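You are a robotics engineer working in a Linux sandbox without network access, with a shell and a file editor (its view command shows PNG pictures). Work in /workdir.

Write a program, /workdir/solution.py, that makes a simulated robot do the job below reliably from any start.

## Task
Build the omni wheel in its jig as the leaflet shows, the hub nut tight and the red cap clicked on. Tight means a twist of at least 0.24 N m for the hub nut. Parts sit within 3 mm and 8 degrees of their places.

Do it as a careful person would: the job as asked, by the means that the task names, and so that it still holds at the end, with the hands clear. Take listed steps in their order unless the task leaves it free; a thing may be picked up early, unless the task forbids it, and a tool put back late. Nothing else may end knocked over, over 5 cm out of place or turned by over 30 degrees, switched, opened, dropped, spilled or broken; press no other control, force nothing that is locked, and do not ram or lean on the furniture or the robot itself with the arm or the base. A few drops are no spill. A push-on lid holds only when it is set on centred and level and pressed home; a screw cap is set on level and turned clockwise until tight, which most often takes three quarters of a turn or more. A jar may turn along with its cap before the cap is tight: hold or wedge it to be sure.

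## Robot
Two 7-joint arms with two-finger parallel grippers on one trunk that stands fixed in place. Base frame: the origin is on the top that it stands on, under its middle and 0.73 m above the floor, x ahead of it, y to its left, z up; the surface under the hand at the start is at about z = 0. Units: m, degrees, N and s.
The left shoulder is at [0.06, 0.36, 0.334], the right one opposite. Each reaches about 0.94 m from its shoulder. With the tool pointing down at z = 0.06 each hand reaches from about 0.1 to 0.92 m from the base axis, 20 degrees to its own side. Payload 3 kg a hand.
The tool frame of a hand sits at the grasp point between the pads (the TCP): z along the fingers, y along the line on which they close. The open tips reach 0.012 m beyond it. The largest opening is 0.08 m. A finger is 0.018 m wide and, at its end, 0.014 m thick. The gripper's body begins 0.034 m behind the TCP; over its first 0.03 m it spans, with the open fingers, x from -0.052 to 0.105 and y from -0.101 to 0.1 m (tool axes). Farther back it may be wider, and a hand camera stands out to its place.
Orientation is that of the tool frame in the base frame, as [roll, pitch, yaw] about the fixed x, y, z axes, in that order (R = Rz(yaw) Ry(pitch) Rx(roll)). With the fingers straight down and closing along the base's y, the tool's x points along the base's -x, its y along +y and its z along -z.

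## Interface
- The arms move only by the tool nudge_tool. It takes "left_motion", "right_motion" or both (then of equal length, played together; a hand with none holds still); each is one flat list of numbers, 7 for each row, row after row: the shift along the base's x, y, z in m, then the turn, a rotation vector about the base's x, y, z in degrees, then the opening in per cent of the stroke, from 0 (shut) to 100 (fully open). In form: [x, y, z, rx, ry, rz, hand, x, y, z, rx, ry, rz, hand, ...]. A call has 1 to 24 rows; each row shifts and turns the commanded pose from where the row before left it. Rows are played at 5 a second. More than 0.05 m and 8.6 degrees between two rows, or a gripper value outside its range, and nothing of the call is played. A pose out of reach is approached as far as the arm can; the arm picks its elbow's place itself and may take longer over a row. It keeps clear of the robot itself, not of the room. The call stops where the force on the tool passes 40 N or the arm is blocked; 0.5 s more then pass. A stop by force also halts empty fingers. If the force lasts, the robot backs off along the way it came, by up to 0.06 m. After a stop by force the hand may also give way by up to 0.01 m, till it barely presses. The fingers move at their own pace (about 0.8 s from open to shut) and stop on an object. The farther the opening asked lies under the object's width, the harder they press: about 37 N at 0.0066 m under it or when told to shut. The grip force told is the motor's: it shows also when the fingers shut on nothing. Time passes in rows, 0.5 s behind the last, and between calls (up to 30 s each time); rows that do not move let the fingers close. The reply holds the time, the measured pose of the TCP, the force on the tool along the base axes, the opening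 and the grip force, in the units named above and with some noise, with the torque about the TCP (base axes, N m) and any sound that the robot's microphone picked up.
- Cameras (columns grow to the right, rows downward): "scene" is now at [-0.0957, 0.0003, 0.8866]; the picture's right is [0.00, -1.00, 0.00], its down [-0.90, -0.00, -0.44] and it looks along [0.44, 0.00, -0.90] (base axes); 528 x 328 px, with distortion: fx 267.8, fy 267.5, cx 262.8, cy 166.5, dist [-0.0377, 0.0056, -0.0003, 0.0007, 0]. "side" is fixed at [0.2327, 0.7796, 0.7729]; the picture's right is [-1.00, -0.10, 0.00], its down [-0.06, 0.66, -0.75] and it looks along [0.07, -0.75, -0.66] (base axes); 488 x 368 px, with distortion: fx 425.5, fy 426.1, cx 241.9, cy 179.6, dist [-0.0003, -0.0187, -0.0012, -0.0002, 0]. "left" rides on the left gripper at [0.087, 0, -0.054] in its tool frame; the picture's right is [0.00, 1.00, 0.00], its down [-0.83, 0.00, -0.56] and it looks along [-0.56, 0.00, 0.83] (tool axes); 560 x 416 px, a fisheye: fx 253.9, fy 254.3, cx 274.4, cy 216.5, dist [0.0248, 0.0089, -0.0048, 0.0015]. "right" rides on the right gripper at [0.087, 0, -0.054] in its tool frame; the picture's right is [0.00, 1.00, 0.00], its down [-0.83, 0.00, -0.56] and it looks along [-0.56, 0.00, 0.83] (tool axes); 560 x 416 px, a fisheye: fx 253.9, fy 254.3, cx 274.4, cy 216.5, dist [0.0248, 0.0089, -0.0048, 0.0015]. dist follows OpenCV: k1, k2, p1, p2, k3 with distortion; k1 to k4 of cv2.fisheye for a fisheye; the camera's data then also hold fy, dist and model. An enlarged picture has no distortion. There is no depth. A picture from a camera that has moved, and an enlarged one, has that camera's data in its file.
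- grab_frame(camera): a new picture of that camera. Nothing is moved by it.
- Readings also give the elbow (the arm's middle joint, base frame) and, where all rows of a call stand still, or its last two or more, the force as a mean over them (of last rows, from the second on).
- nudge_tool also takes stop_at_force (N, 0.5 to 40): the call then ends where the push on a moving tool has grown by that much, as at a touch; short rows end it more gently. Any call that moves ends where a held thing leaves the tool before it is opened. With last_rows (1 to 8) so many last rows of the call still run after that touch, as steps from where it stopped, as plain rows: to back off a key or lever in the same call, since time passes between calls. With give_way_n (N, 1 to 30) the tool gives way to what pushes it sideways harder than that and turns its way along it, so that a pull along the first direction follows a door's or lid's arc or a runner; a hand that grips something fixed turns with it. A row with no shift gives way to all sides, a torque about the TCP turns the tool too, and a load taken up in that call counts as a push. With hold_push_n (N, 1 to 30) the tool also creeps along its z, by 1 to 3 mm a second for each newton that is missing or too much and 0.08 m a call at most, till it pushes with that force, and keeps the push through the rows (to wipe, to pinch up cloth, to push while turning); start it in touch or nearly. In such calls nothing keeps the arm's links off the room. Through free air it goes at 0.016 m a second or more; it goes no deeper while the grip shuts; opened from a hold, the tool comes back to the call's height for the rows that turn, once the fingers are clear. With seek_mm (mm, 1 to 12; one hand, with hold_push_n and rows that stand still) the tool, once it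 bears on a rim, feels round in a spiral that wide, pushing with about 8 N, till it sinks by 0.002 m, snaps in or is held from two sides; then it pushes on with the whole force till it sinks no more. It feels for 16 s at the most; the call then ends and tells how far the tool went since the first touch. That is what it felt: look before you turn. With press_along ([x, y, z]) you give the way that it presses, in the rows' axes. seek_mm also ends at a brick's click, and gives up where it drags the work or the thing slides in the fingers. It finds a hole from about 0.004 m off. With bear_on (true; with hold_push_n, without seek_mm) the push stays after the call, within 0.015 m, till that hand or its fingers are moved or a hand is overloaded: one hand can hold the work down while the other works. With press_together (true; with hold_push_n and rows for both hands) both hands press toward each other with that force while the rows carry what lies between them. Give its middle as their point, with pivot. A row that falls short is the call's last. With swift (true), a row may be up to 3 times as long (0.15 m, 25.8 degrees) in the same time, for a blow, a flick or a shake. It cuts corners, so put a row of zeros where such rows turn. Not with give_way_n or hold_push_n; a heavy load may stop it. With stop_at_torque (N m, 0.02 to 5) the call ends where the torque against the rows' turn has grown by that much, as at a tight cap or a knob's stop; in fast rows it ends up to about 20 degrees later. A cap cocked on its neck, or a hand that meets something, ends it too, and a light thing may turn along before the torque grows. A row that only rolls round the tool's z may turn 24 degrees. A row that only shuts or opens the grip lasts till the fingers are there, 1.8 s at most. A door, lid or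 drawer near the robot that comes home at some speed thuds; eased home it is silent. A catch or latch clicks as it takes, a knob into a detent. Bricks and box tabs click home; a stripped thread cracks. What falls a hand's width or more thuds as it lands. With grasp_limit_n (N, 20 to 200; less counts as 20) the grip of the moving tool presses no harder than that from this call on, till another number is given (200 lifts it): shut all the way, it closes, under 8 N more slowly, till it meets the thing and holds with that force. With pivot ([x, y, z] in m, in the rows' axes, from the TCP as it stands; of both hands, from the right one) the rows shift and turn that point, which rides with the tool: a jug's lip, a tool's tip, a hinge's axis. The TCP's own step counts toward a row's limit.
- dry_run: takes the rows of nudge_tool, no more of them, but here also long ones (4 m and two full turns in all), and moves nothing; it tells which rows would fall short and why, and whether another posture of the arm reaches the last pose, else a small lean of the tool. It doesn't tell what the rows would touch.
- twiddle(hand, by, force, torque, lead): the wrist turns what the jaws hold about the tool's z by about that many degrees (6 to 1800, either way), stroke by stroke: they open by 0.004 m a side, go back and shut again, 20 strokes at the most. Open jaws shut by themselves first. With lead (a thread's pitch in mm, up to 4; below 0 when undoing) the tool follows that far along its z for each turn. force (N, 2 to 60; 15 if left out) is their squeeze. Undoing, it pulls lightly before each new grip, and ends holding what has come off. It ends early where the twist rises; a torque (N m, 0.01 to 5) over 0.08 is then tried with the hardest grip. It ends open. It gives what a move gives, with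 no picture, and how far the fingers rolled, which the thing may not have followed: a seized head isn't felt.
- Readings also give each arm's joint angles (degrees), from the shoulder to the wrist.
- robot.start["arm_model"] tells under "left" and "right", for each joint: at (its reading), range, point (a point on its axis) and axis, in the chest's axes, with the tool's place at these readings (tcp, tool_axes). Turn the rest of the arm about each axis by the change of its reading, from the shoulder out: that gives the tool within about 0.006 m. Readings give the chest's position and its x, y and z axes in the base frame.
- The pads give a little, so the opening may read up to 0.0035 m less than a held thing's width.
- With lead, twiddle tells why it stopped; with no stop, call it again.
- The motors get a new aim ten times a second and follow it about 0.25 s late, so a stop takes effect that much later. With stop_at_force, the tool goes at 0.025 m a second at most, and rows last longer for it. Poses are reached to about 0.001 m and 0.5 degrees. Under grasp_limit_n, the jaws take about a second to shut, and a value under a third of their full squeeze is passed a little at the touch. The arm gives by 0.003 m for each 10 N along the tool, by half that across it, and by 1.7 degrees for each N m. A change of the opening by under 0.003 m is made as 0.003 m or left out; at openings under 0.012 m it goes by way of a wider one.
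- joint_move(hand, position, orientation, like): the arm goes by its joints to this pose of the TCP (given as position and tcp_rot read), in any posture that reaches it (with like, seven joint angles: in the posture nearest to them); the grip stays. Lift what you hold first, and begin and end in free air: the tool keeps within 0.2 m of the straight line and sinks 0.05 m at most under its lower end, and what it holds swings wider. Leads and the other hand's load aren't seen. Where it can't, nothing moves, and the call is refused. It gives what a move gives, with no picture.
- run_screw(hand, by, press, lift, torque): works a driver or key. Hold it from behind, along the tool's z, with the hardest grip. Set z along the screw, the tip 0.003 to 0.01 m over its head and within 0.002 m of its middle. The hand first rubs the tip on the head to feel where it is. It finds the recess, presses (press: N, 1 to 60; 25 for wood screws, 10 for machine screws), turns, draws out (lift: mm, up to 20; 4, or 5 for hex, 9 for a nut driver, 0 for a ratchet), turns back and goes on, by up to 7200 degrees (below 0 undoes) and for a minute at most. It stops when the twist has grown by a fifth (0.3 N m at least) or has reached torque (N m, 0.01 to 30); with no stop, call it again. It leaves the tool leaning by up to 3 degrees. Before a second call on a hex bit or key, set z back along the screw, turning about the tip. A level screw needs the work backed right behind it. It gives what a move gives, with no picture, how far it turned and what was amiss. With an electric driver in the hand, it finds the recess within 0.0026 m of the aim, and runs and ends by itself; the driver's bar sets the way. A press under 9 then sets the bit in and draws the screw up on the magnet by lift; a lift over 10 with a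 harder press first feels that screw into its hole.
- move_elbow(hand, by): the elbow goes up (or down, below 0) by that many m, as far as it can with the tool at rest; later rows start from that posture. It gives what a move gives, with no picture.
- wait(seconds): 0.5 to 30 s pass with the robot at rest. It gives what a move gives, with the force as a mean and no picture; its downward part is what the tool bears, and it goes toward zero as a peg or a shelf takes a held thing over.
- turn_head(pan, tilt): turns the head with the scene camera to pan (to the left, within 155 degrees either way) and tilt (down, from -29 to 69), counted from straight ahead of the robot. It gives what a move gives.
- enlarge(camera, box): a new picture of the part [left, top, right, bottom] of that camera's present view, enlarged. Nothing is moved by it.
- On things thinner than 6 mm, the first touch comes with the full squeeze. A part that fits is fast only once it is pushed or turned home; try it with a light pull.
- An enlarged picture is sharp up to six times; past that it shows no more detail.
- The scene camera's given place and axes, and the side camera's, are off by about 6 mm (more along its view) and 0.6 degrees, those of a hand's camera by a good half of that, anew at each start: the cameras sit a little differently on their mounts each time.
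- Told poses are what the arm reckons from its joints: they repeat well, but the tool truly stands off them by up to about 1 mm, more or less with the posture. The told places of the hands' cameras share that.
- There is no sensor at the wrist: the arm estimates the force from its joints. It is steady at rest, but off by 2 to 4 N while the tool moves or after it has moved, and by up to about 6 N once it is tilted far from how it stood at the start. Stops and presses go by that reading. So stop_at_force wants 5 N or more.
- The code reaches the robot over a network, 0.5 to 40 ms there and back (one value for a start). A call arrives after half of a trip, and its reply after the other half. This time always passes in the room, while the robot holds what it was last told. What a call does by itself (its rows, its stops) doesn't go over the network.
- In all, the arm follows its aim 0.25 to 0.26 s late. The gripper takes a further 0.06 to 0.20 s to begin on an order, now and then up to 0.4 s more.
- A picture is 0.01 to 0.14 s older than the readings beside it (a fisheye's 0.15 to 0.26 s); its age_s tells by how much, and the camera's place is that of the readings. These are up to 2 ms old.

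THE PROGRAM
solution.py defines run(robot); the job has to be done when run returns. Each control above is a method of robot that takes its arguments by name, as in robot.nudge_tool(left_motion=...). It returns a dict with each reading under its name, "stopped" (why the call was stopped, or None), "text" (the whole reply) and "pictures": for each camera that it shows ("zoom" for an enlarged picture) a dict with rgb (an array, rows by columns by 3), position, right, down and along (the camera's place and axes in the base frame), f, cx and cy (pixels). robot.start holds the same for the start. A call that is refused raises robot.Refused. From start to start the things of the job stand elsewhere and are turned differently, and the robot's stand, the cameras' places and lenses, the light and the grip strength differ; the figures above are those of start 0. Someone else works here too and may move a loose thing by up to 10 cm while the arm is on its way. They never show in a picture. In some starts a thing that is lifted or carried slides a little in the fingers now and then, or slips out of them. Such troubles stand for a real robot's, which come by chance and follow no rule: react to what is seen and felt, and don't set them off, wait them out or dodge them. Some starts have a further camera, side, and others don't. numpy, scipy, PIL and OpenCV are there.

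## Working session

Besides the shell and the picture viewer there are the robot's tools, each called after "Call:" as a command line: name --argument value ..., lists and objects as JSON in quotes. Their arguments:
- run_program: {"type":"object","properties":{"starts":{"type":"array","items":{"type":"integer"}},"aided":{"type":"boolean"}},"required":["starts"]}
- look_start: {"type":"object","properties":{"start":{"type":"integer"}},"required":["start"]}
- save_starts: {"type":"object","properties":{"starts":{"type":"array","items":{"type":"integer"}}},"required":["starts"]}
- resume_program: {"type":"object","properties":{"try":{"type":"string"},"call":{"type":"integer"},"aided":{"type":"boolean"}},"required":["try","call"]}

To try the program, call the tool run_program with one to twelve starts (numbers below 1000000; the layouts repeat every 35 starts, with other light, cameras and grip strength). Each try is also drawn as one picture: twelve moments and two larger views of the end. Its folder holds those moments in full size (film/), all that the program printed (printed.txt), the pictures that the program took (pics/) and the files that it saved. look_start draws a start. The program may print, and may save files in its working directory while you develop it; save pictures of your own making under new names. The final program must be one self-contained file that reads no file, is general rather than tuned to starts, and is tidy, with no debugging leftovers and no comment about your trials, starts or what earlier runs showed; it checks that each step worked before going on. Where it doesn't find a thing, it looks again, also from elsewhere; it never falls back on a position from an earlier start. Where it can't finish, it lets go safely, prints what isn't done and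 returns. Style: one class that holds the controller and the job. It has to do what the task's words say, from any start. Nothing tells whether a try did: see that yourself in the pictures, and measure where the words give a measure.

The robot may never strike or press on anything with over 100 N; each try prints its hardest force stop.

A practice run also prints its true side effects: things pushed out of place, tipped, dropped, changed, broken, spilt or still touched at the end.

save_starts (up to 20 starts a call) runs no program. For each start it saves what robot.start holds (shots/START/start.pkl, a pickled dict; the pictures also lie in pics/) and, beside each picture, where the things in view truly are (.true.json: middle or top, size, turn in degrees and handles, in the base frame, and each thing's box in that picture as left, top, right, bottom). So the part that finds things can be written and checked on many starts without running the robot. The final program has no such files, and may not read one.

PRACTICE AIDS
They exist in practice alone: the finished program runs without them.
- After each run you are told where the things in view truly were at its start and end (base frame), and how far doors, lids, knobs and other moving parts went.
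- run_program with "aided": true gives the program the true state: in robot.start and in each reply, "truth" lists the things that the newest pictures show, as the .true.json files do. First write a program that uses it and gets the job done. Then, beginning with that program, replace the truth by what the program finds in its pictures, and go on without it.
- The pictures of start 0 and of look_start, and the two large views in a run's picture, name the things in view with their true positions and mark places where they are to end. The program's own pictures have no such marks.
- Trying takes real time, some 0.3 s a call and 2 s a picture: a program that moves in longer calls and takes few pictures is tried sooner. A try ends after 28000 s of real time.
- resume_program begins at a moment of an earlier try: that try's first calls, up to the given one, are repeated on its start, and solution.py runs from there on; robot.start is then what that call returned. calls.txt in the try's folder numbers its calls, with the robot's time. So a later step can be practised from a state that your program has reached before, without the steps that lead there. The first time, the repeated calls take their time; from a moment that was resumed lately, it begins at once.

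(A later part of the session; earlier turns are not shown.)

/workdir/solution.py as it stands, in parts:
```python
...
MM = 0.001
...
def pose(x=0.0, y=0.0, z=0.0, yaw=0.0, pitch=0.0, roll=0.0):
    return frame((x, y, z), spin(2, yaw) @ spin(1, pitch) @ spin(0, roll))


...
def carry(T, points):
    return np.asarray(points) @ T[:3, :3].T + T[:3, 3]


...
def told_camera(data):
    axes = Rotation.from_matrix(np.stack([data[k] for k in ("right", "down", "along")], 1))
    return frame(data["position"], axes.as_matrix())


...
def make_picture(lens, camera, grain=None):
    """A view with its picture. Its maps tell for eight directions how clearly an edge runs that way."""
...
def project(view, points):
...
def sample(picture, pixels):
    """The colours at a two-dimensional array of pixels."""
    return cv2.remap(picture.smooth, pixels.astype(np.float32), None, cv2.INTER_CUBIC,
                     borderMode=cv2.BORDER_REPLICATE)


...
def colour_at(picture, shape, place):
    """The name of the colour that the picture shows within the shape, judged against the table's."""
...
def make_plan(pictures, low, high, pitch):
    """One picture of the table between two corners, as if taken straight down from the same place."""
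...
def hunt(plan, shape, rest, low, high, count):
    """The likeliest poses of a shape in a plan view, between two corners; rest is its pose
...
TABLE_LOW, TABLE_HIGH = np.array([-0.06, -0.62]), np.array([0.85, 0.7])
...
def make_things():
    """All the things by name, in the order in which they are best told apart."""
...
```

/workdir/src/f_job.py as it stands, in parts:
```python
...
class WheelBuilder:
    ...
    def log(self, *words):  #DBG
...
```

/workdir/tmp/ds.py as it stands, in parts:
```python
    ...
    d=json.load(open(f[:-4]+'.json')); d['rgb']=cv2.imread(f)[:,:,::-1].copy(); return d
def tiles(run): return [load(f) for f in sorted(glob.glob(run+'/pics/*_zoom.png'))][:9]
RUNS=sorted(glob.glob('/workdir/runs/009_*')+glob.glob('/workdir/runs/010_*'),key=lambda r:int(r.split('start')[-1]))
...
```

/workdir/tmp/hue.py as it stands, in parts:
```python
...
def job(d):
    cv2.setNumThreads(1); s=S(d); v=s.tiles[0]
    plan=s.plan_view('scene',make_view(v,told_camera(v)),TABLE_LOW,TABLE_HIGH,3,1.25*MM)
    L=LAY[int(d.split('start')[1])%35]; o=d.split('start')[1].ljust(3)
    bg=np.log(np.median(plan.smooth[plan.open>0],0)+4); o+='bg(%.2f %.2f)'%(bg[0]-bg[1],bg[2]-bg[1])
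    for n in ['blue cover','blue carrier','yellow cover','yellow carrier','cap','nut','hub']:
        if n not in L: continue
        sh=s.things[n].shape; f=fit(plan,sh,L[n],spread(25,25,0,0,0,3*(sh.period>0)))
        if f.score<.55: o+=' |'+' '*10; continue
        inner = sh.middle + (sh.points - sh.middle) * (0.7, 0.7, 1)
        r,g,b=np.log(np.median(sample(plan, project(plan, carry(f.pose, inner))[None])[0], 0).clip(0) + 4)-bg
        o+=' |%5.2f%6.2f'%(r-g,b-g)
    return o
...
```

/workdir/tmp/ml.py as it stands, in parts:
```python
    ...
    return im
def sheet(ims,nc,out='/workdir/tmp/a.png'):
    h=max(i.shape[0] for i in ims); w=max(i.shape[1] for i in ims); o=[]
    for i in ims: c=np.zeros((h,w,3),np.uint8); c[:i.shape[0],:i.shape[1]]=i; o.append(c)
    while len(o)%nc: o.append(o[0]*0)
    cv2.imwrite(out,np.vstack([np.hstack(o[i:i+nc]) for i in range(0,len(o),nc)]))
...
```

```bash
cd /workdir && df -h . | tail -1; python3 - <<'E'
import itertools
L=[l.split(None,3) for l in open('runs/037_start285/calls.txt')]
out=[]
for k,g in itertools.groupby(L[400:900],key=lambda l:l[3].strip()):
    g=list(g); out.append("%s@%s %s x%d"%(g[0][0],g[0][1],k[:40],len(g)))
print("; ".join(out))
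E
ls runs/037_start285/pics | grep png | sed -n 90,200p | tr '\n' ' '
```

```text
/dev/vda        252G   19G   64G  23% /
401@476.0 dry_run x1; 402@478.9 nudge_tool x1; 403@479.9 wait x1; 404@479.9 enlarge x1; 405@481.1 nudge_tool x3; 408@485.0 joint_move x3; 411@489.0 wait x1; 412@489.0 enlarge x2; 414@490.1 nudge_tool x5; 419@498.9 wait x1; 420@498.9 enlarge x1; 421@501.7 joint_move x3; 424@505.9 nudge_tool x1; 425@506.9 wait x1; 426@506.9 enlarge x1; 427@507.8 nudge_tool x1; 428@507.8 dry_run x1; 429@510.7 nudge_tool x1; 430@511.7 wait x1; 431@511.7 enlarge x1; 432@512.9 nudge_tool x3; 435@517.2 joint_move x6; 441@525.7 nudge_tool x1; 442@526.7 wait x1; 443@526.7 enlarge x1; 444@529.6 joint_move x1; 445@530.6 wait x1; 446@530.6 enlarge x4; 450@532.3 joint_move x3; 453@536.1 turn_head x1; 454@537.1 wait x1; 455@537.1 grab_frame x1; 456@537.1 enlarge x9; 465@542.0 joint_move x3; 468@547.4 wait x1; 469@547.4 enlarge x4; 473@550.0 joint_move x6; 479@561.9 wait x1; 480@561.9 enlarge x4; 484@564.5 joint_move x1; 485@565.5 wait x1; 486@565.5 enlarge x4; 490@567.3 joint_move x1; 491@568.3 wait x1; 492@568.3 enlarge x4; 496@571.3 joint_move x5; 501@581.0 wait x1; 502@581.0 enlarge x4; 506@583.2 joint_move x7; 513@593.6 wait x1; 514@593.6 enlarge x4; 518@596.0 joint_move x5; 523@604.0 wait x1; 524@604.0 enlarge x4; 528@605.8 joint_move x15; 543@624.7 wait x1; 544@624.7 enlarge x4; 548@626.8 joint_move x1; 549@627.8 wait x1; 550@627.8 enlarge x4; 554@630.5 joint_move x4; 558@636.3 wait x1; 559@636.3 enlarge x4; 563@638.3 joint_move x4; 567@644.2 wait x1; 568@644.2 enlarge x4; 572@646.2 joint_move x4; 576@651.9 wait x1; 577@651.9 enlarge x4; 581@653.9 joint_move x6; 587@662.2 wait x1; 588@662.2 enlarge x4; 592@663.9 joint_move x2; 594@666.8 wait x1; 595@666.8 enlarge x4; 599@669.3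 joint_move x6; 605@678.4 wait x1; 606@678.4 enlarge x4; 610@680.2 joint_move x6; 616@690.5 wait x1; 617@690.5 enlarge x4; 621@693.1 joint_move x6; 627@702.1 wait x1; 628@702.1 enlarge x4; 632@705.9 joint_move x3; 635@710.9 nudge_tool x1; 636@711.9 wait x1; 637@711.9 enlarge x1; 638@713.9 joint_move x1; 639@714.9 wait x1; 640@714.9 enlarge x4; 644@716.7 joint_move x3; 647@721.2 turn_head x1; 648@722.2 wait x1; 649@722.2 grab_frame x1; 650@722.2 enlarge x9; 659@726.6 joint_move x3; 662@732.8 wait x1; 663@732.8 enlarge x4; 667@735.4 joint_move x6; 673@748.0 wait x1; 674@748.0 enlarge x4; 678@750.5 joint_move x1; 679@751.5 wait x1; 680@751.5 enlarge x4; 684@753.4 joint_move x1; 685@754.4 wait x1; 686@754.4 enlarge x4; 690@757.3 joint_move x6; 696@767.5 wait x1; 697@767.5 enlarge x4; 701@769.4 joint_move x7; 708@779.4 wait x1; 709@779.4 enlarge x4; 713@781.1 joint_move x5; 718@788.1 wait x1; 719@788.1 enlarge x4; 723@789.9 joint_move x4; 727@795.8 wait x1; 728@795.8 enlarge x4; 732@798.0 joint_move x4; 736@804.5 wait x1; 737@804.5 enlarge x4; 741@807.3 joint_move x1; 742@808.3 wait x1; 743@808.3 enlarge x4; 747@810.3 joint_move x4; 751@816.1 wait x1; 752@816.1 enlarge x4; 756@818.3 joint_move x4; 760@825.5 wait x1; 761@825.5 enlarge x4; 765@827.6 joint_move x4; 769@833.5 wait x1; 770@833.5 enlarge x4; 774@835.5 joint_move x6; 780@845.1 wait x1; 781@845.1 enlarge x4; 785@847.9 joint_move x1; 786@848.9 wait x1; 787@848.9 enlarge x4; 791@850.7 joint_move x6; 797@859.4 wait x1; 798@859.4 enlarge x4; 802@861.2 joint_move x6; 808@870.2 wait x1; 809@870.2 enlarge x4; 813@872.8 joint_move x6; 819@880.9 wait x1; 820@880.9 enlarge x4; 824@884.5 joint_move x3; 827@887.9 nudge_tool x1; 828@888.9 wait x1; 829@888.9 enlarge x1; 830@891.2 joint_move x1; 831@892.2 wait x1; 832@892.2 enlarge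 x4; 836@894.1 joint_move x3; 839@898.0 turn_head x1; 840@899.0 wait x1; 841@899.0 grab_frame x1; 842@899.0 enlarge x9; 851@904.2 joint_move x3; 854@909.6 wait x1; 855@909.6 enlarge x4; 859@912.3 joint_move x6; 865@924.1 wait x1; 866@924.1 enlarge x4; 870@927.4 joint_move x1; 871@928.4 wait x1; 872@928.4 enlarge x4; 876@930.3 joint_move x1; 877@931.3 wait x1; 878@931.3 enlarge x4; 882@934.3 joint_move x6; 888@944.2 wait x1; 889@944.2 enlarge x4; 893@947.0 joint_move x8
1129_zoom.png 1130_zoom.png 1131_zoom.png 1134_zoom.png 1135_zoom.png 1136_zoom.png 1137_zoom.png 1144_zoom.png 1145_zoom.png 1146_zoom.png 1147_zoom.png 114_zoom.png 1157_zoom.png 1158_zoom.png 1159_zoom.png 1160_zoom.png 1167_zoom.png 1168_zoom.png 1169_zoom.png 1170_zoom.png 1176_zoom.png 1177_zoom.png 1178_zoom.png 1179_zoom.png 1185_zoom.png 1186_zoom.png 1187_zoom.png 1188_zoom.png 1191_zoom.png 1192_zoom.png 1193_zoom.png 1194_zoom.png 1200_zoom.png 1201_zoom.png 1202_zoom.png 1203_zoom.png 1209_zoom.png 120_zoom.png 1210_zoom.png 1211_zoom.png 1212_zoom.png 1218_zoom.png 1219_zoom.png 1220_zoom.png 1221_zoom.png 1230_zoom.png 1231_zoom.png 1232_zoom.png 1233_zoom.png 1237_zoom.png 1238_zoom.png 1239_zoom.png 1240_zoom.png 1248_zoom.png 1249_zoom.png 1250_zoom.png 1251_zoom.png 1259_zoom.png 1260_zoom.png 1261_zoom.png 1262_zoom.png 1270_zoom.png 1271_zoom.png 1272_zoom.png 1273_zoom.png 1277_zoom.png 1278_zoom.png 1279_zoom.png 1280_zoom.png 1286_scene.png 1287_zoom.png 1288_zoom.png 1289_zoom.png 128_zoom.png 1290_zoom.png 1291_zoom.png 1292_zoom.png 1293_zoom.png 1294_zoom.png 1295_zoom.png 129_zoom.png 1300_zoom.png 1301_zoom.png 1302_zoom.png 1303_zoom.png 1311_zoom.png 1312_zoom.png 1313_zoom.png 1314_zoom.png 1317_zoom.png 1318_zoom.png 1319_zoom.png 1320_zoom.png 1323_zoom.png 1324_zoom.png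 1325_zoom.png 1326_zoom.png 1333_zoom.png 1334_zoom.png 1335_zoom.png 1336_zoom.png 1345_zoom.png 1346_zoom.png 1347_zoom.png 1348_zoom.png 1354_zoom.png 1355_zoom.png 1356_zoom.png 1358_zoom.png 1364_zoom.png 1365_zoom.png 
```

```bash
cd /workdir && cat > tmp/mont.py <<'E'
import sys,cv2,numpy as np,glob
d=sys.argv[1]; out=sys.argv[2]; ims=[]
for n in sys.argv[3:]:
    f=glob.glob('%s/pics/%03d_*.png'%(d,int(n)))[0]; im=cv2.imread(f)
    s=400/max(im.shape[:2]); im=cv2.resize(im,None,fx=s,fy=s,interpolation=cv2.INTER_AREA)
    c=np.zeros((400,400,3),np.uint8); c[:im.shape[0],:im.shape[1]]=im
    cv2.putText(c,n,(4,16),0,.6,(0,255,255),2); ims.append(c)
while len(ims)%4: ims.append(np.zeros((400,400,3),np.uint8))
cv2.imwrite(out,np.vstack([np.hstack(ims[k:k+4]) for k in range(0,len(ims),4)]))
E
python3 tmp/mont.py runs/037_start285 tmp/m.jpg 426 431 443 446 447 448 449 455 460 480 481 482
```

```text
Traceback (most recent call last):
  File "/workdir/tmp/mont.py", line 4, in <module>
    f=glob.glob('%s/pics/%03d_*.png'%(d,int(n)))[0]; im=cv2.imread(f)
      ~~~~~~~~~~~~~~~~~~~~~~~~~~~~~~~~~~~~~~~~~~^^^
IndexError: list index out of range
```

View /workdir/tmp/m.jpg

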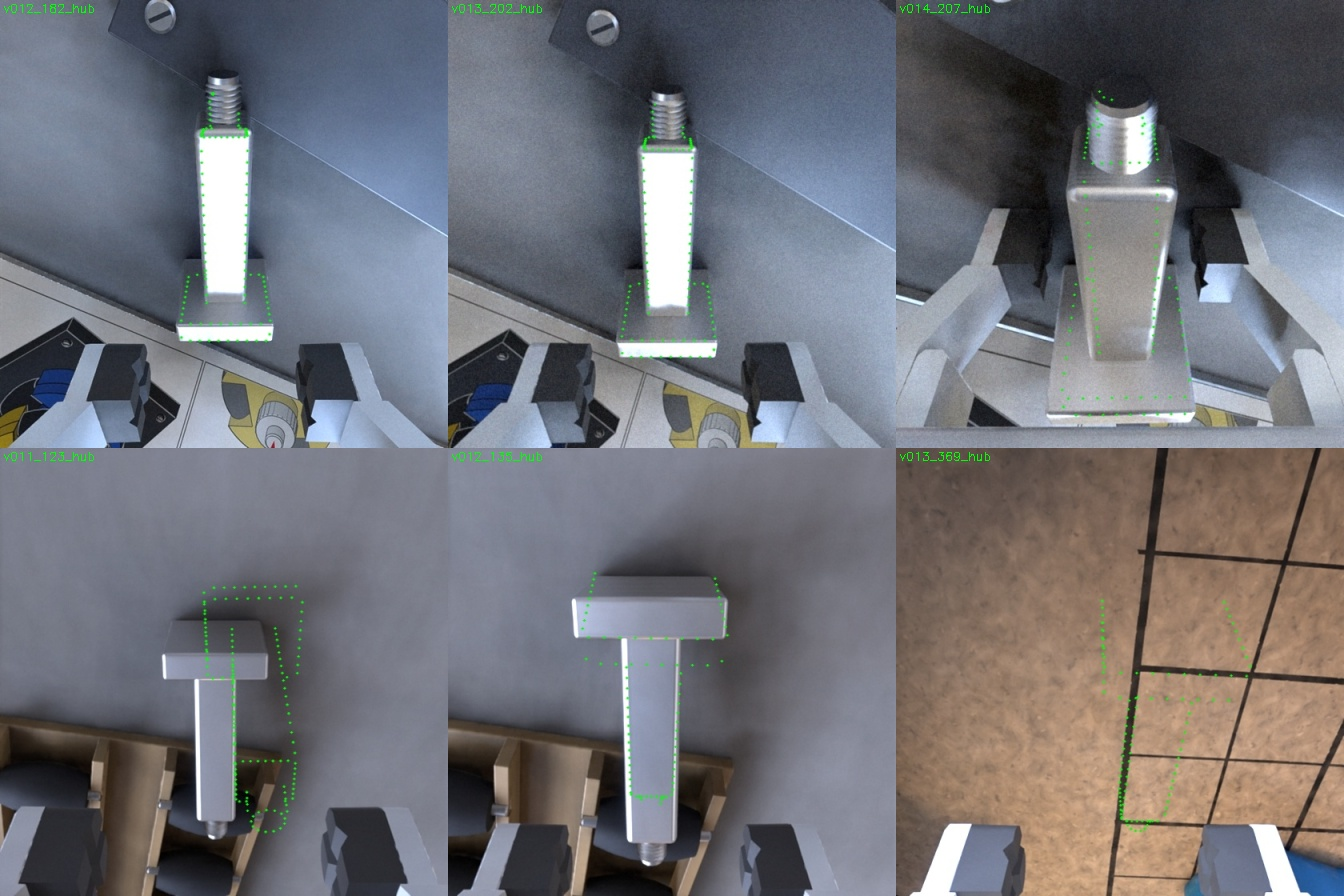

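```bash
cd /workdir && ls runs/037_start285/pics | grep png | sort -n | awk -F_ '$1>410 && $1<500' | tr '\n' ' '; rm tmp/m.jpg; N=$(ls runs/037_start285/pics | grep png | sort -n | awk -F_ '$1>418 && $1<460 {print $1}' | head -12); python3 tmp/mont.py runs/037_start285 tmp/m.jpg $N
```

```text
412_zoom.png 413_zoom.png 418_zoom.png 426_zoom.png 427_zoom.png 434_zoom.png 441_zoom.png 446_zoom.png 455_zoom.png 456_zoom.png 463_zoom.png 470_zoom.png 475_zoom.png 487_zoom.png 490_zoom.png 491_zoom.png 492_zoom.png 493_zoom.png 
```

View /workdir/tmp/m.jpg

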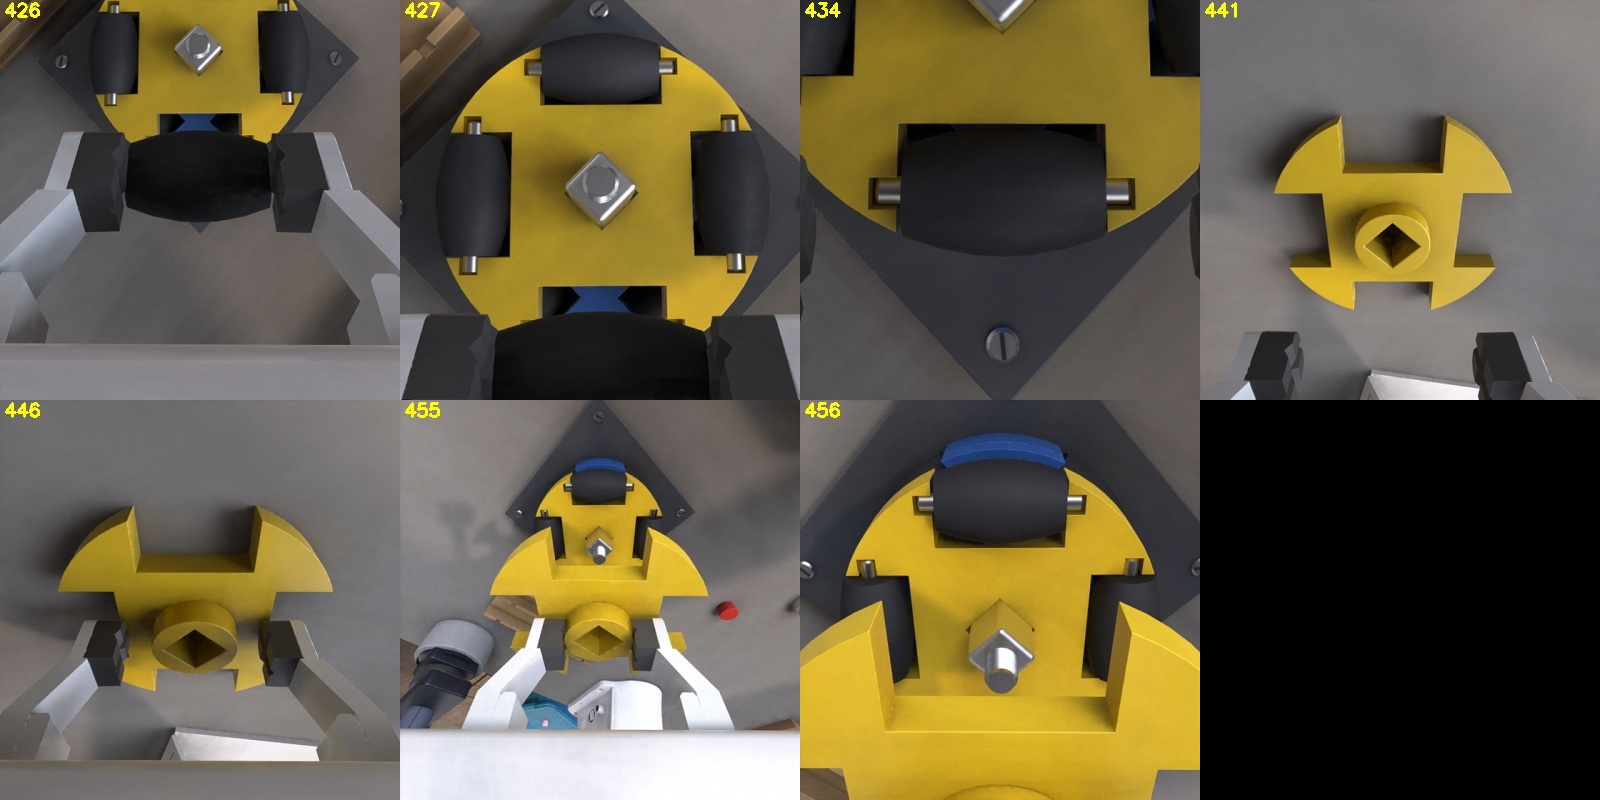

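```bash
cd /workdir && N=$(ls runs/037_start285/pics | grep png | sort -n | awk -F_ '$1>460 && $1<560 {print $1}' | head -12); python3 tmp/mont.py runs/037_start285 tmp/m.jpg $N
```

```text
(no output)
```

View /workdir/tmp/m.jpg

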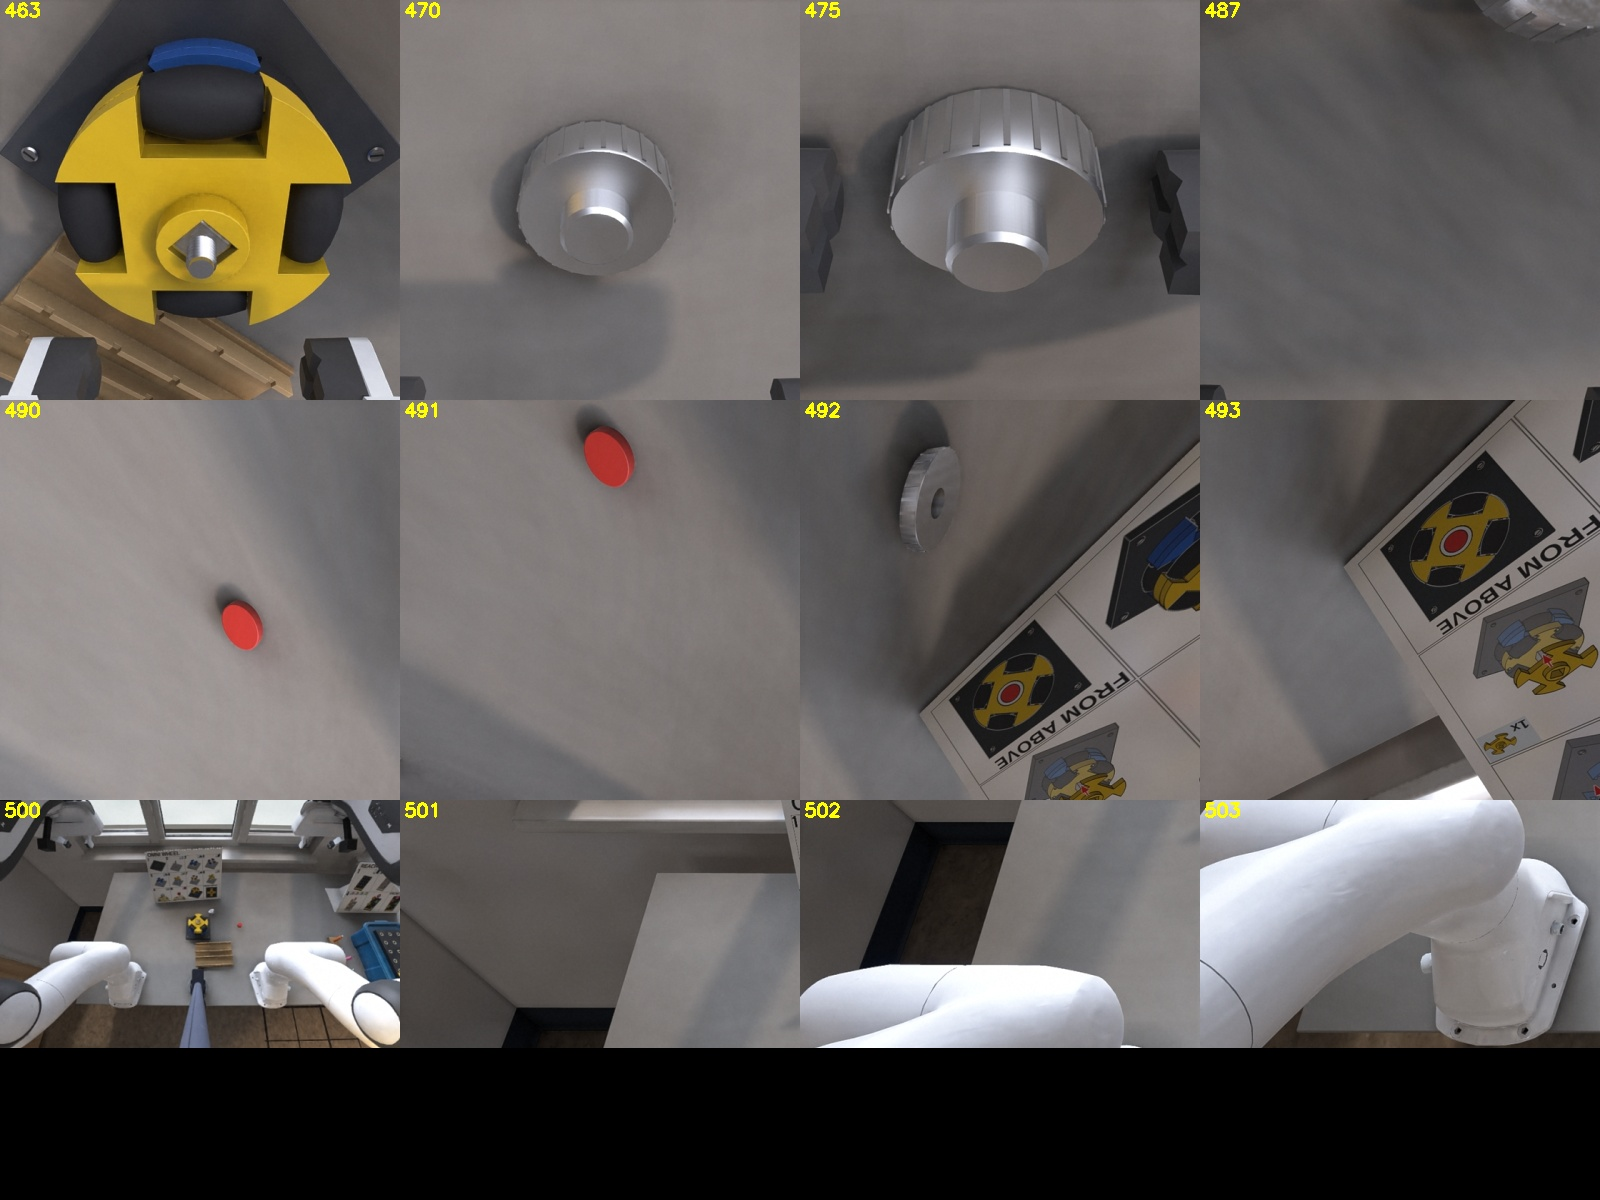

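```bash
cd /workdir && cat tmp/hue.py | head -40; cat runs/037_start289/pics/009_zoom.json; cat > tmp/r289.py <<'E'
import sys,json,glob; sys.path.insert(0,'/workdir')
import numpy as np, cv2
from solution import *
def load(f):
    d=json.load(open(f.replace('.png','.json'))); d['rgb']=cv2.imread(f)[:,:,::-1].copy(); return d
fs=sorted(glob.glob(sys.argv[1]+'/pics/*_zoom.png'),key=lambda f:int(f.split('/')[-1].split('_')[0]))[:9]
pics=[make_picture(d,told_camera(d)) for d in map(load,fs)]
plan=make_plan(pics,TABLE_LOW-.05,TABLE_HIGH+(.25,.1),1.25*MM)
cv2.imwrite('tmp/a.png',plan.lens['rgb'][:,:,::-1])
th=make_things(); print('usual',plan.usual)
for n in ('blue cover','blue carrier','yellow cover'):
    sh=th[n].shape
    for s in hunt(plan,sh,pose(),TABLE_LOW,TABLE_HIGH,6):
        inner = sh.middle + (sh.points - sh.middle) * (0.7, 0.7, 1)
        own = np.median(sample(plan, project(plan, carry(s.pose, inner))[None])[0], 0)
        r,g,b=np.log((own.clip(0) + 4) / (plan.usual + 4))
        print(n,s.pose[:2,3].round(3),round(s.score,2),colour_at(plan,sh,s.pose),own.round(),round(r-g,2),round(b-g,2))
E
OMP_NUM_THREADS=1 python3 tmp/r289.py runs/037_start289
```

```text
exec(open('tmp/sv.py').read().split('def job')[0])
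def job(d):
    cv2.setNumThreads(1); s=S(d); v=s.tiles[0]
    plan=s.plan_view('scene',make_view(v,told_camera(v)),TABLE_LOW,TABLE_HIGH,3,1.25*MM)
    L=LAY[int(d.split('start')[1])%35]; o=d.split('start')[1].ljust(3)
    bg=np.log(np.median(plan.smooth[plan.open>0],0)+4); o+='bg(%.2f %.2f)'%(bg[0]-bg[1],bg[2]-bg[1])
    for n in ['blue cover','blue carrier','yellow cover','yellow carrier','cap','nut','hub']:
        if n not in L: continue
        sh=s.things[n].shape; f=fit(plan,sh,L[n],spread(25,25,0,0,0,3*(sh.period>0)))
        if f.score<.55: o+=' |'+' '*10; continue
        inner = sh.middle + (sh.points - sh.middle) * (0.7, 0.7, 1)
        r,g,b=np.log(np.median(sample(plan, project(plan, carry(f.pose, inner))[None])[0], 0).clip(0) + 4)-bg
        o+=' |%5.2f%6.2f'%(r-g,b-g)
    return o
if __name__=='__main__':
    D=[os.path.abspath(d) for p in sys.argv[1:] for d in sorted(glob.glob('runs/'+p))]
    with Pool(2) as P:
        for r in P.map(job,D): print(r)
{"position": [-0.0955, 0.0002, 0.8868], "right": [0.0019, -1.0, 0.0], "down": [-0.8987, -0.0017, -0.4385], "along": [0.4385, 0.0008, -0.8987], "f": 883.7, "cx": 783.9, "cy": 387.7, "age_s": 0.05}usual [152.25069 159.14755 182.67819]
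blue cover [0.374 0.255] 0.81 grey [153. 187. 241.] -0.15 0.11
blue cover [0.393 0.406] 0.76 yellow [238. 234. 194.] 0.06 -0.32
blue cover [0.149 0.151] 0.6 blue [118. 165. 251.] -0.28 0.28
blue cover [0.603 0.034] 0.41 yellow [115.  98.  82.] 0.2 -0.3
blue cover [0.669 0.033] 0.39 grey [108. 101. 104.] 0.12 -0.1
blue cover [ 0.217 -0.188] 0.36 grey [101. 102. 111.] 0.03 -0.05
blue carrier [0.148 0.15 ] 0.73 blue [116. 162. 246.] -0.28 0.27
blue carrier [0.372 0.254] 0.65 grey [154. 188. 241.] -0.15 0.11
blue carrier [0.39  0.404] 0.64 yellow [239. 236. 196.] 0.05 -0.32
blue carrier [ 0.557 -0.07 ] 0.39 black [41. 41. 46.] 0.05 -0.03
blue carrier [0.564 0.033] 0.36 black [47. 48. 50.] 0.02 -0.09
blue carrier [ 0.227 -0.141] 0.34 black [ 93.  95. 104.] 0.03 -0.04
yellow cover [0.393 0.406] 0.84 yellow [238. 234. 194.] 0.06 -0.32
yellow cover [0.374 0.255] 0.75 grey [153. 187. 241.] -0.15 0.11
yellow cover [0.149 0.151] 0.59 blue [118. 165. 251.] -0.28 0.28
yellow cover [0.566 0.032] 0.41 black [47. 48. 49.] 0.01 -0.12
yellow cover [ 0.56 -0.07] 0.4 yellow [84. 62. 45.] 0.33 -0.43
yellow cover [ 0.657 -0.076] 0.4 grey [111. 102. 108.] 0.12 -0.08[ WARN:0@1.414] global loadsave.cpp:1063 imwrite_ Unsupported depth image for selected encoder is fallbacked to CV_8U.
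```

View /workdir/tmp/a.png

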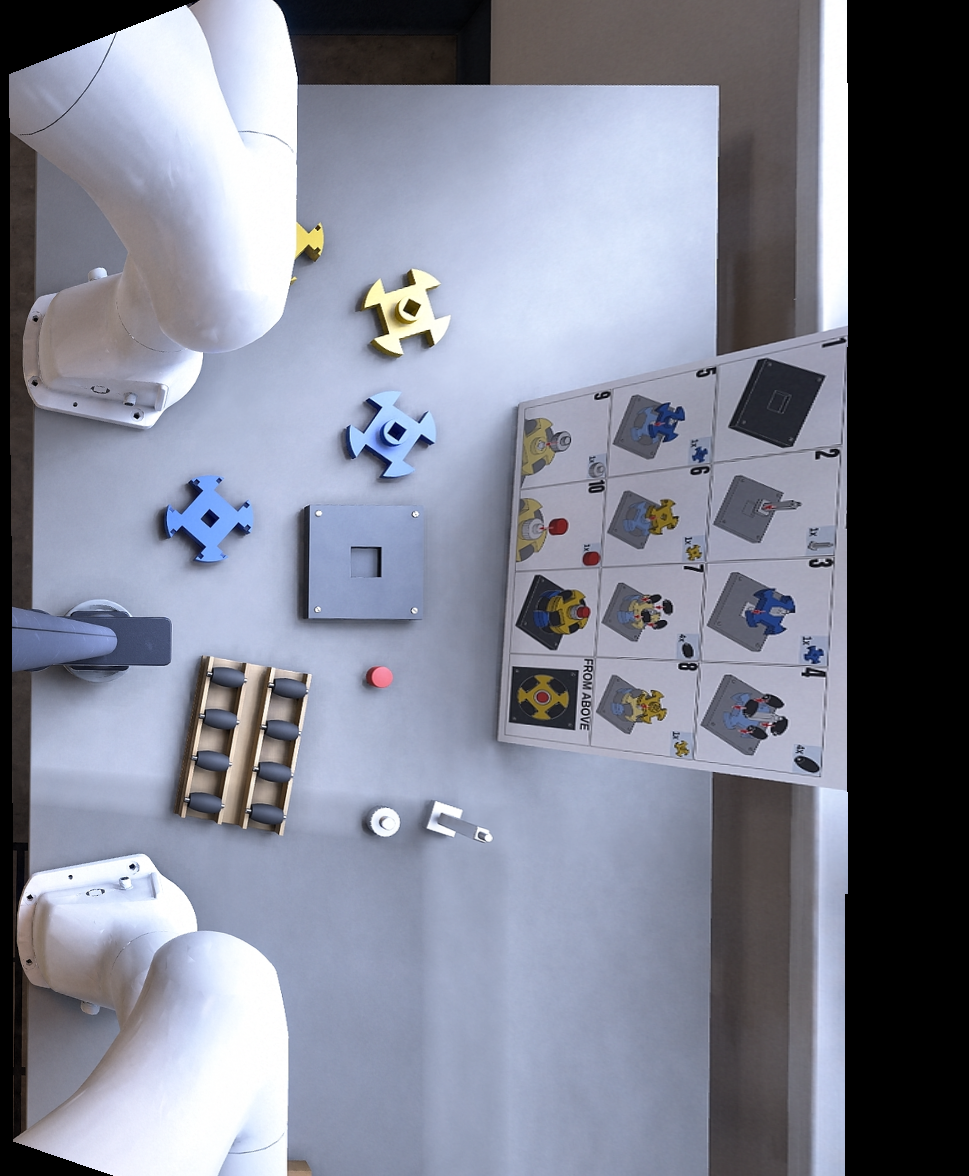

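```bash
cd /workdir && cat tmp/sv.py | head -30; for f in $(grep -l LOST runs/*/log.txt); do if ! grep -q "TEST DROP" $f; then grep -H -B1 LOST $f | grep LOST | cut -c6-150; fi; done; ls -d runs/*/ | wc -l
```

```text
"""offline survey on recorded tiles"""
exec(open('tmp/ml.py').read()); exec(open('src/f_job.py').read())
import json,os
from multiprocessing import Pool
if os.environ.get('V'): exec(open(os.environ['V']).read())
LAY=pickle.load(open('tmp/layouts.pkl','rb'))
def load(f):
    d=json.load(open(f)); d['rgb']=cv2.imread(f[:-4]+'png')[:,:,::-1].copy(); return d
class S(WheelBuilder):
    def __init__(s,d):
        s.things=make_things(); s.state={'time':0}; s.out=[]
        s.tiles=[load(f) for f in sorted(glob.glob(d+'/pics/*zoom.json'))[:9]]
    def log(s,*w): s.out.append(w)
    def joints(s,h): return PARKED
    def enlarge(s,c,b): d=s.tiles.pop(0); return make_picture(d,told_camera(d))
def job(d):
    cv2.setNumThreads(1); s=S(d); v=s.tiles[0]; t0=time.time()
    plan=s.plan_view('scene',make_view(v,told_camera(v)),TABLE_LOW,TABLE_HIGH,3,1.25*MM)
    os.chdir('/tmp'); miss=s.identify(plan,[n for n in s.things if n not in ROLLERS],TABLE_LOW,TABLE_HIGH)
    L=LAY[int(d.split('start')[1])%35]
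    bad=[n for n,t in s.things.items() if n in L and t.pose is not None and apart(t.pose,L[n])>.035]
    sc=[(w[1],w[2:]) for w in s.out]
    hs=' '.join('%s:%s'%(n[0]+n.split()[-1][:2],'/'.join(x.split('(')[0].lstrip('0') for x in h[:2])) for n,h in sc)
    return '%s miss %s BAD %s %s %.0fs'%(d.split('start')[1],miss,bad,hs,time.time()-t0)
if __name__=='__main__':
    D=[os.path.abspath(d) for p in sys.argv[1:] for d in sorted(glob.glob('runs/'+p))]
    with Pool(2) as P:
        for r in P.map(job,D): print(r)
019_start34/log.txt: 356.7 LOST yellow carrier (244.9 354.2 75.5 | -179.8 -0.1 33.9)
023_start97/log.txt: 100.4 LOST hub (137.4 -83.0 126.1 | 179.7 0.2 27.8)
024_start107/log.txt: 108.0 LOST hub (740.3 -75.6 125.7 | 179.9 0.1 14.6)
025_start107/log.txt: 109.2 LOST hub (741.6 -76.2 126.1 | 180.0 0.1 14.1)
025_start107/log.txt: 652.3 LOST nut (742.7 61.4 74.2 | 179.9 0.0 135.0)
032_start156/log.txt: 560.3 LOST yellow cover (581.4 178.4 108.4 | 179.0 -3.0 151.5)
034_start240/log.txt: 117.7 LOST blue carrier (177.8 77.3 157.2 | 169.5 1.9 29.0)
034_start240/log.txt: 492.6 LOST yellow cover (417.0 188.2 129.7 | -179.9 -0.4 84.1)
036_start257/log.txt: 476.6 LOST yellow carrier (298.7 369.7 108.5 | -179.9 0.0 -104.8)
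036_start257/log.txt: 682.3 LOST yellow cover (485.2 610.9 74.1 | -180.0 0.0 -149.2)
131
```

```bash
cd /workdir && cat src/d_arm.py; cat tmp/fake.py
```

```text
# ------------------------------------------------------------------ the arms

MIRROR = {"left": np.array([1, -1, 1.0]), "right": np.ones(3)}
SHOULDER = np.array([0.06, -0.36, 0.334])
UPPER_ARM = np.array([0.0825, 0, 0.316])
FOREARM = np.array([-0.0825, 0, 0.384])
WRIST = np.array([-0.088, 0, 0.207])
LOWEST = np.array([-164, -99, -164, 6, -164, -33, -209.0])
HIGHEST = np.array([164, 99, 164, 174, 164, 179, 119.0])
PARKED = np.array([0, -45, 0, 125, 0, 100, 0.0])
DOWN = pose(pitch=180)

# Balls that fill each link, as x, y, z and radius from the joint before it.
UPPER_BALLS = np.array([(0, -0.07, 0, 0.06), (0, 0, 0, 0.06), (0, 0.07, 0, 0.06),
                        (0, 0, 0.07, 0.058), (0, 0, 0.14, 0.058), (0, 0, 0.21, 0.058)])
FOREARM_BALLS = np.array([(0, -0.055, 0, 0.058), (0, 0, 0, 0.058), (0, 0.055, 0, 0.058),
                          (-0.0825, 0, 0.08, 0.058), (-0.0825, 0, 0.14, 0.058), (-0.0825, 0, 0.2, 0.06),
                          (-0.0825, 0, 0.27, 0.065), (-0.0825, 0, 0.33, 0.065)])
WRIST_BALLS = np.array([(0, -0.07, 0, 0.05), (0, 0, 0, 0.052), (0, 0.07, 0, 0.05),
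                        (-0.088, 0, -0.035, 0.046), (-0.088, 0, 0.02, 0.048), (-0.088, 0, 0.075, 0.048)])
RADII = np.concatenate([UPPER_BALLS, FOREARM_BALLS, WRIST_BALLS])[:, 3]
UPPER, OUTER, FAR = slice(0, 6), slice(6, None), slice(13, None)


def forward(hand, joints):
    """The tool's poses and the centres of the arm's balls for postures."""
    q, mirror = np.moveaxis(np.asarray(joints, float), -1, 0), MIRROR[hand]
    lifted = spin(2, q[0]) @ spin(1, q[1])
    upper = lifted @ spin(2, q[2])
    fore = upper @ spin(1, q[3])
    last = fore @ spin(2, q[4]) @ spin(1, q[5])
    elbow = SHOULDER + upper @ UPPER_ARM
    wrist = elbow + fore @ FOREARM
    tool = np.zeros(q[0].shape + (4, 4))
    tool[..., :3, :3] = last @ spin(2, q[6]) * mirror * mirror[:, None]
    tool[..., :3, 3], tool[..., 3, 3] = (wrist + last @ WRIST) * mirror, 1
    balls = [origin[..., None, :] + local[:, :3] @ np.swapaxes(axes, -1, -2) for origin, axes, local in
             ((SHOULDER, lifted, UPPER_BALLS), (elbow, fore, FOREARM_BALLS), (wrist, last, WRIST_BALLS))]
    return tool, np.concatenate(balls, -2) * mirror


def solve_arm(hand, tool, q7):
    """The four postures that reach a pose for each angle of the last joint (NaN where there is none)."""
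    mirror = MIRROR[hand]
    last = tool[:3, :3] * mirror * mirror[:, None] @ spin(2, -q7)
    reach = tool[:3, 3] * mirror - last @ WRIST - SHOULDER
    a, b = np.linalg.norm(UPPER_ARM), np.linalg.norm(FOREARM)
    bend = np.arctan2(UPPER_ARM[0], UPPER_ARM[2]) - np.arctan2(FOREARM[0], FOREARM[2])
    found = []
    with np.errstate(invalid="ignore"):
        q4 = np.degrees(np.arccos(((reach**2).sum(1) - a * a - b * b) / (2 * a * b)) + bend)
        in_fore, in_last = UPPER_ARM @ spin(1, q4) + FOREARM, np.einsum("nji,nj->ni", last, reach)
        for flip in (1, -1):
            x = flip * np.sqrt(in_fore[:, 0] ** 2 - in_last[:, 1] ** 2)
            q5 = np.degrees(np.arctan2(-in_last[:, 1] / in_fore[:, 0], x / in_fore[:, 0]))
            q6 = (np.degrees(np.arctan2(x, in_fore[:, 2]) - np.arctan2(in_last[:, 0], in_last[:, 2])) + 90) % 360 - 90
            upper = last @ spin(1, -q6) @ spin(2, -q5) @ spin(1, -q4)
            for lean in (1, -1):
                q1 = np.degrees(np.arctan2(lean * upper[:, 1, 2], lean * upper[:, 0, 2]))
                q2 = lean * np.degrees(np.arccos(upper[:, 2, 2]))
                q3 = np.degrees(np.arctan2(lean * upper[:, 2, 1], -lean * upper[:, 2, 0]))
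                found.append(np.stack([q1, q2, q3, q4, q5, q6, q7], 1))
    return np.array(found)


def postures(hand, tool):
    """The postures within the joints' ranges that reach a pose, among them those with the elbow upright."""
    pitch = 3.0
    q7 = np.arange(LOWEST[6], HIGHEST[6], pitch)
    swept = solve_arm(hand, tool, q7)
    aside = np.sin(swept[::2, :, 1] * DEG) * np.sin(swept[::2, :, 2] * DEG)
    flip, k = np.nonzero(aside[:, :-1] * aside[:, 1:] < 0)
    upright = solve_arm(hand, tool, q7[k] + pitch * aside[flip, k] / (aside[flip, k] - aside[flip, k + 1]))
    found = np.concatenate([swept, upright], 1).reshape(-1, 7)
    return found[((found > LOWEST) & (found < HIGHEST)).all(1)]


def posture_above(hand, joints, height):
    """The posture nearest to this one that has the tool higher by so much, or else the same."""
    choice = postures(hand, raised(forward(hand, joints)[0], height)) if height > 0.01 else ()
    return choice[np.abs(choice - joints).sum(1).argmin()] if len(choice) else joints


def hand_balls():
    """Balls that fill the hand and its camera, in the tool's frame."""
    palm = [(0, y, z, r) for z, r, half in ((-54, 21, 80), (-78, 26, 74)) for y in np.linspace(-half, half, 9)]
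    box = [(-40, y, z, 13) for y in (-11, 11) for z in (-55, -72)]
    camera = [(x, y, z, 11) for x, z in ((80, -46), (95, -56), (93, -76), (76, -66)) for y in (-6, 6)]
    strut = [(60, 0, -88, 12), (40, 0, -105, 14)]
    return np.array(palm + box + camera + strut) * MM


def finger_balls(gap):
    finger = ((-3, 7, 5, 7), (3, 7, 5, 7), (0, 8, -5, 9), (0, 12, -16, 11), (0, 15, -27, 12))
    return np.array([(x, side * (gap / 2 / MM + y), z, r) for side in (1, -1) for x, y, z, r in finger]) * MM


def from_segment(points, a, b):
    a, b = np.array(a), np.array(b)
    share = np.clip((points - a) @ (b - a) / ((b - a) @ (b - a)), 0, 1)
    return np.linalg.norm(points - a - share[..., None] * (b - a), axis=-1)


def from_trunk(points):
    """The distance from the robot's fixed parts: the arms' feet and columns, and the mast."""
    x, y, z = points[..., 0], np.abs(points[..., 1]), points[..., 2]
    return np.min([outside(np.hypot(x - np.clip(x, -0.05, 0.063), y - 0.354) - 0.1, z - 0.15),
                   outside(np.hypot(x - 0.06, y - 0.36) - 0.069, z - 0.334),
                   outside(np.hypot(x, y) - 0.052, z - 0.06),
                   outside(np.abs(x + 0.02) - 0.09, y - 0.03, np.abs(z - 0.1) - 0.025),
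                   from_segment(points, (0, 0, 0.1), (-0.1, 0, 0.9)) - 0.022], 0)


def between_balls(centres, radii, other_centres, other_radii):
    gaps = np.linalg.norm(centres[..., :, None, :] - other_centres[..., None, :, :], axis=-1)
    return (gaps - radii[:, None] - other_radii).min((-1, -2))


def awkwardness(joints):
    """How poor postures are: near a joint's end, the elbow swung aside, or the wrist turned over."""
    room = np.minimum(joints - LOWEST, HIGHEST - joints)
    return ((np.maximum(0, 1 - room / [25, 15, 25, 9, 12, 12, 25]) ** 2).sum(-1) * 6
            + (joints[..., 2] / 50) ** 2 + np.abs(joints[..., 4]) / 60 + (joints[..., 0] / 110) ** 4)
"""kinematic fake: python3 tmp/fake.py layouts... [move=N]"""
import sys,pickle,time,glob,os,copy
os.chdir('/workdir')
for f in sorted(glob.glob('/workdir/src/[a-z]_*.py')): exec(open(f).read())
LAY=pickle.load(open('tmp/layouts.pkl','rb'))
LAY[22].setdefault('nut',pose(.13,-.49))
os.makedirs('/tmp/fk',exist_ok=True); os.chdir('/tmp/fk')
class Fake:
    class Refused(Exception): pass
    def __init__(s,lay):
        s.start=pickle.load(open(f'/workdir/shots/{lay}/start.pkl','rb')); s.q={h:np.array(s.start[h+'_joint angles']) for h in HANDS}; s.g={h:.08 for h in HANDS}; s.t=0
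        s.T=make_things(); s.P=dict(LAY[lay]); s.held={h:None for h in HANDS}; s.notes=[]
        for n in ROLLERS: s.P[n]=s.P['rack']@s.T[n].slot
        s.start={**s.start,**s.reply()}
    def reply(s,**k):
        d=dict(time=s.t,stopped=None,text='every row is in reach')
        for h in HANDS:
            T=forward(h,s.q[h])[0]
            if s.held[h] and s.held[h][0]=='rack':
                for n in ROLLERS:
                    if s.P[n][2,3]<.022: s.P[n]=T@s.held[h][1]@inverse(s.P['rack'])@s.P[n]
            if s.held[h]: s.P[s.held[h][0]]=T@s.held[h][1]
            d.update({h+'_position':T[:3,3],h+'_tcp_rot':Rotation.from_matrix(T[:3,:3]).as_euler('xyz',degrees=True),h+'_joint angles':s.q[h],h+'_finger_gap':s.g[h],h+'_gripper_force':0.,h+'_force':[0,0,0.],h+'_ft_torque':[0,0,0.]})
        d.update(k); return d
    def wait(s,seconds): s.t+=seconds; return s.reply()
    def turn_head(s,**k): return s.reply()
    def grab_frame(s,**k): return s.reply()
    def dry_run(s,**k): return s.reply()
    def joint_move(s,hand,position,orientation,like): s.t+=1+np.abs(s.q[hand]-like).max()/60; s.q[hand]=np.array(like); return s.reply()
    def nudge_tool(s,left_motion=None,right_motion=None,**k):
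        h='left' if left_motion else 'right'; R=np.reshape(left_motion or right_motion,(-1,7)); T=forward(h,s.q[h])[0]
        for r in R:
            T=frame(T[:3,3]+r[:3],Rotation.from_rotvec(r[3:6],degrees=True).as_matrix()@T[:3,:3]); s.t+=.2
            if np.abs(r[:6]).max()>1e-6:
                C=np.concatenate([postures(h,T),solve_arm(h,T,s.q[h][6]+np.linspace(-3,3,13)).reshape(-1,7)]); C=C[((C>LOWEST)&(C<HIGHEST)).all(1)]
                c=np.abs(C-s.q[h]).max(1) if len(C) else np.array([999])
                if c.min()>25: s.notes.append('jump%d@%s'%(c.min(),T[:3,3].round(2)))
                if len(C): s.q[h]=C[c.argmin()]
        s.t+=.5; o=R[-1,6]*.0008
        if s.held[h] and o>s.g[h]:
            n=s.held[h][0]; s.held[h]=None; s.P[n]=raised(s.P[n],-s.fall(n))
        if not s.held[h]:
            s.g[h]=o
            if o==0:
                for n,t in s.T.items():
                    for g in getattr(t,'grips',[])+getattr(t,'movers',[]):
                        if any(is_within(L@g.pose,T,spread(3,3,3,4,4,16 if not t.shape.period else 4)) for L in likenesses(t.shape,s.P[n])):
                            s.held[h]=(n,inverse(T)@s.P[n]); s.g[h]=g.width-.001
        return s.reply()
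    def fall(s,n): return getattr(s.T[n],'let_go',0) if s.P[n][2,3]>.02 else 0
def solve_mount(S,g): return np.zeros(6),g,4
class B(WheelBuilder):
    def dump(s,k): pass
    def log(s,*w):
        if w[0] in('pick','set down','FAILED','fit'): s.ev.append(w)
        if w[0]=='FAILED': print('   FAILED',w[1],{n:(p[:2,3].round(3).tolist(),round(yaw_of(p))) for n,p in s.robot.P.items() if n in str(w[1])},file=sys.stderr)
        if VERB: WheelBuilder.log(s,*w)
    def measure(s,hand,thing,prior,span,sigma):
        box=box_round(s.view(hand),carry(prior,thing.shape.points),4*MM+span[:3].max())
        if box is None: raise RuntimeError('not facing '+thing.name)
        p=nearest_likeness(thing.shape,s.robot.P[thing.name],prior); ok=apart(p,prior)<span[:3].max()*1.5+.002
        return Record(pose=p if ok else prior,score=.8 if ok else .1,cover=1,information=None,picture=Record(tool=s.tool(hand),camera=pose()))
    def survey(s,wanted):
        s.park()
        for n in wanted: s.put(s.things[n],s.robot.P[n]); s.things[n].belief=1
        return []
    def screw_on(s,hand,goal): s.glide(hand,goal); s.let_go(hand); s.twist=1
    def see_home(s,hand,part,seat,c): part.pose=seat; return True
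    def press_on(s,hand,goal): s.glide(hand,goal); s.let_go(hand); return True
    def set_down(s,hand): return WheelBuilder.set_down(s,hand)
def shove(F,rng,n=None):
    n=n or rng.choice([n for n in F.P if n not in ROLLERS+['jig','leaflet','rack']])
    for k in range(200):
        a=rng.uniform(0,360); p=pose(*(rng.uniform(.05,.1)*spin(2,a)[:2,0]))@F.P[n]; pts=carry(p,F.T[n].shape.points)
        if from_trunk(pts).min()>-.01 and p[0,3]>0 and all(F.T[m].shape.distance(carry(inverse(q),pts)).min()>.008 for m,q in F.P.items() if m!=n):
            F.P[n]=p; return f'{n}->{p[:2,3].round(2)}'
VERB='v' in sys.argv
if __name__=='__main__':
  for a in sys.argv[1:]:
    if not a.isdigit(): continue
    t0=time.process_time(); F=Fake(int(a)%35); mv=''
    if int(a)>=350: rng=np.random.default_rng(int(a)); mv=[shove(F,rng,n) for n in list(F.P) if n not in ROLLERS+['jig','leaflet','rack']]; mv=''
    elif int(a)>=35: rng=np.random.default_rng(int(a)); mv=[shove(F,rng) for k in range(3)]
    b=B(F); b.ev=[]
    import io,contextlib
    with contextlib.redirect_stdout(io.StringIO()) as o: b.build()
    print(a,'%.0fs cpu%.0f'%(F.t,time.process_time()-t0),o.getvalue()[:75].strip(),mv,[(e[0][0],e[1],e[2][0] if e[0]!='set down' else '',round(float(e[-1]),1)) for e in b.ev if e[0]=='set down' or e[0]!='FAILED' and e[-1]>3.5],F.notes,flush=True)
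```

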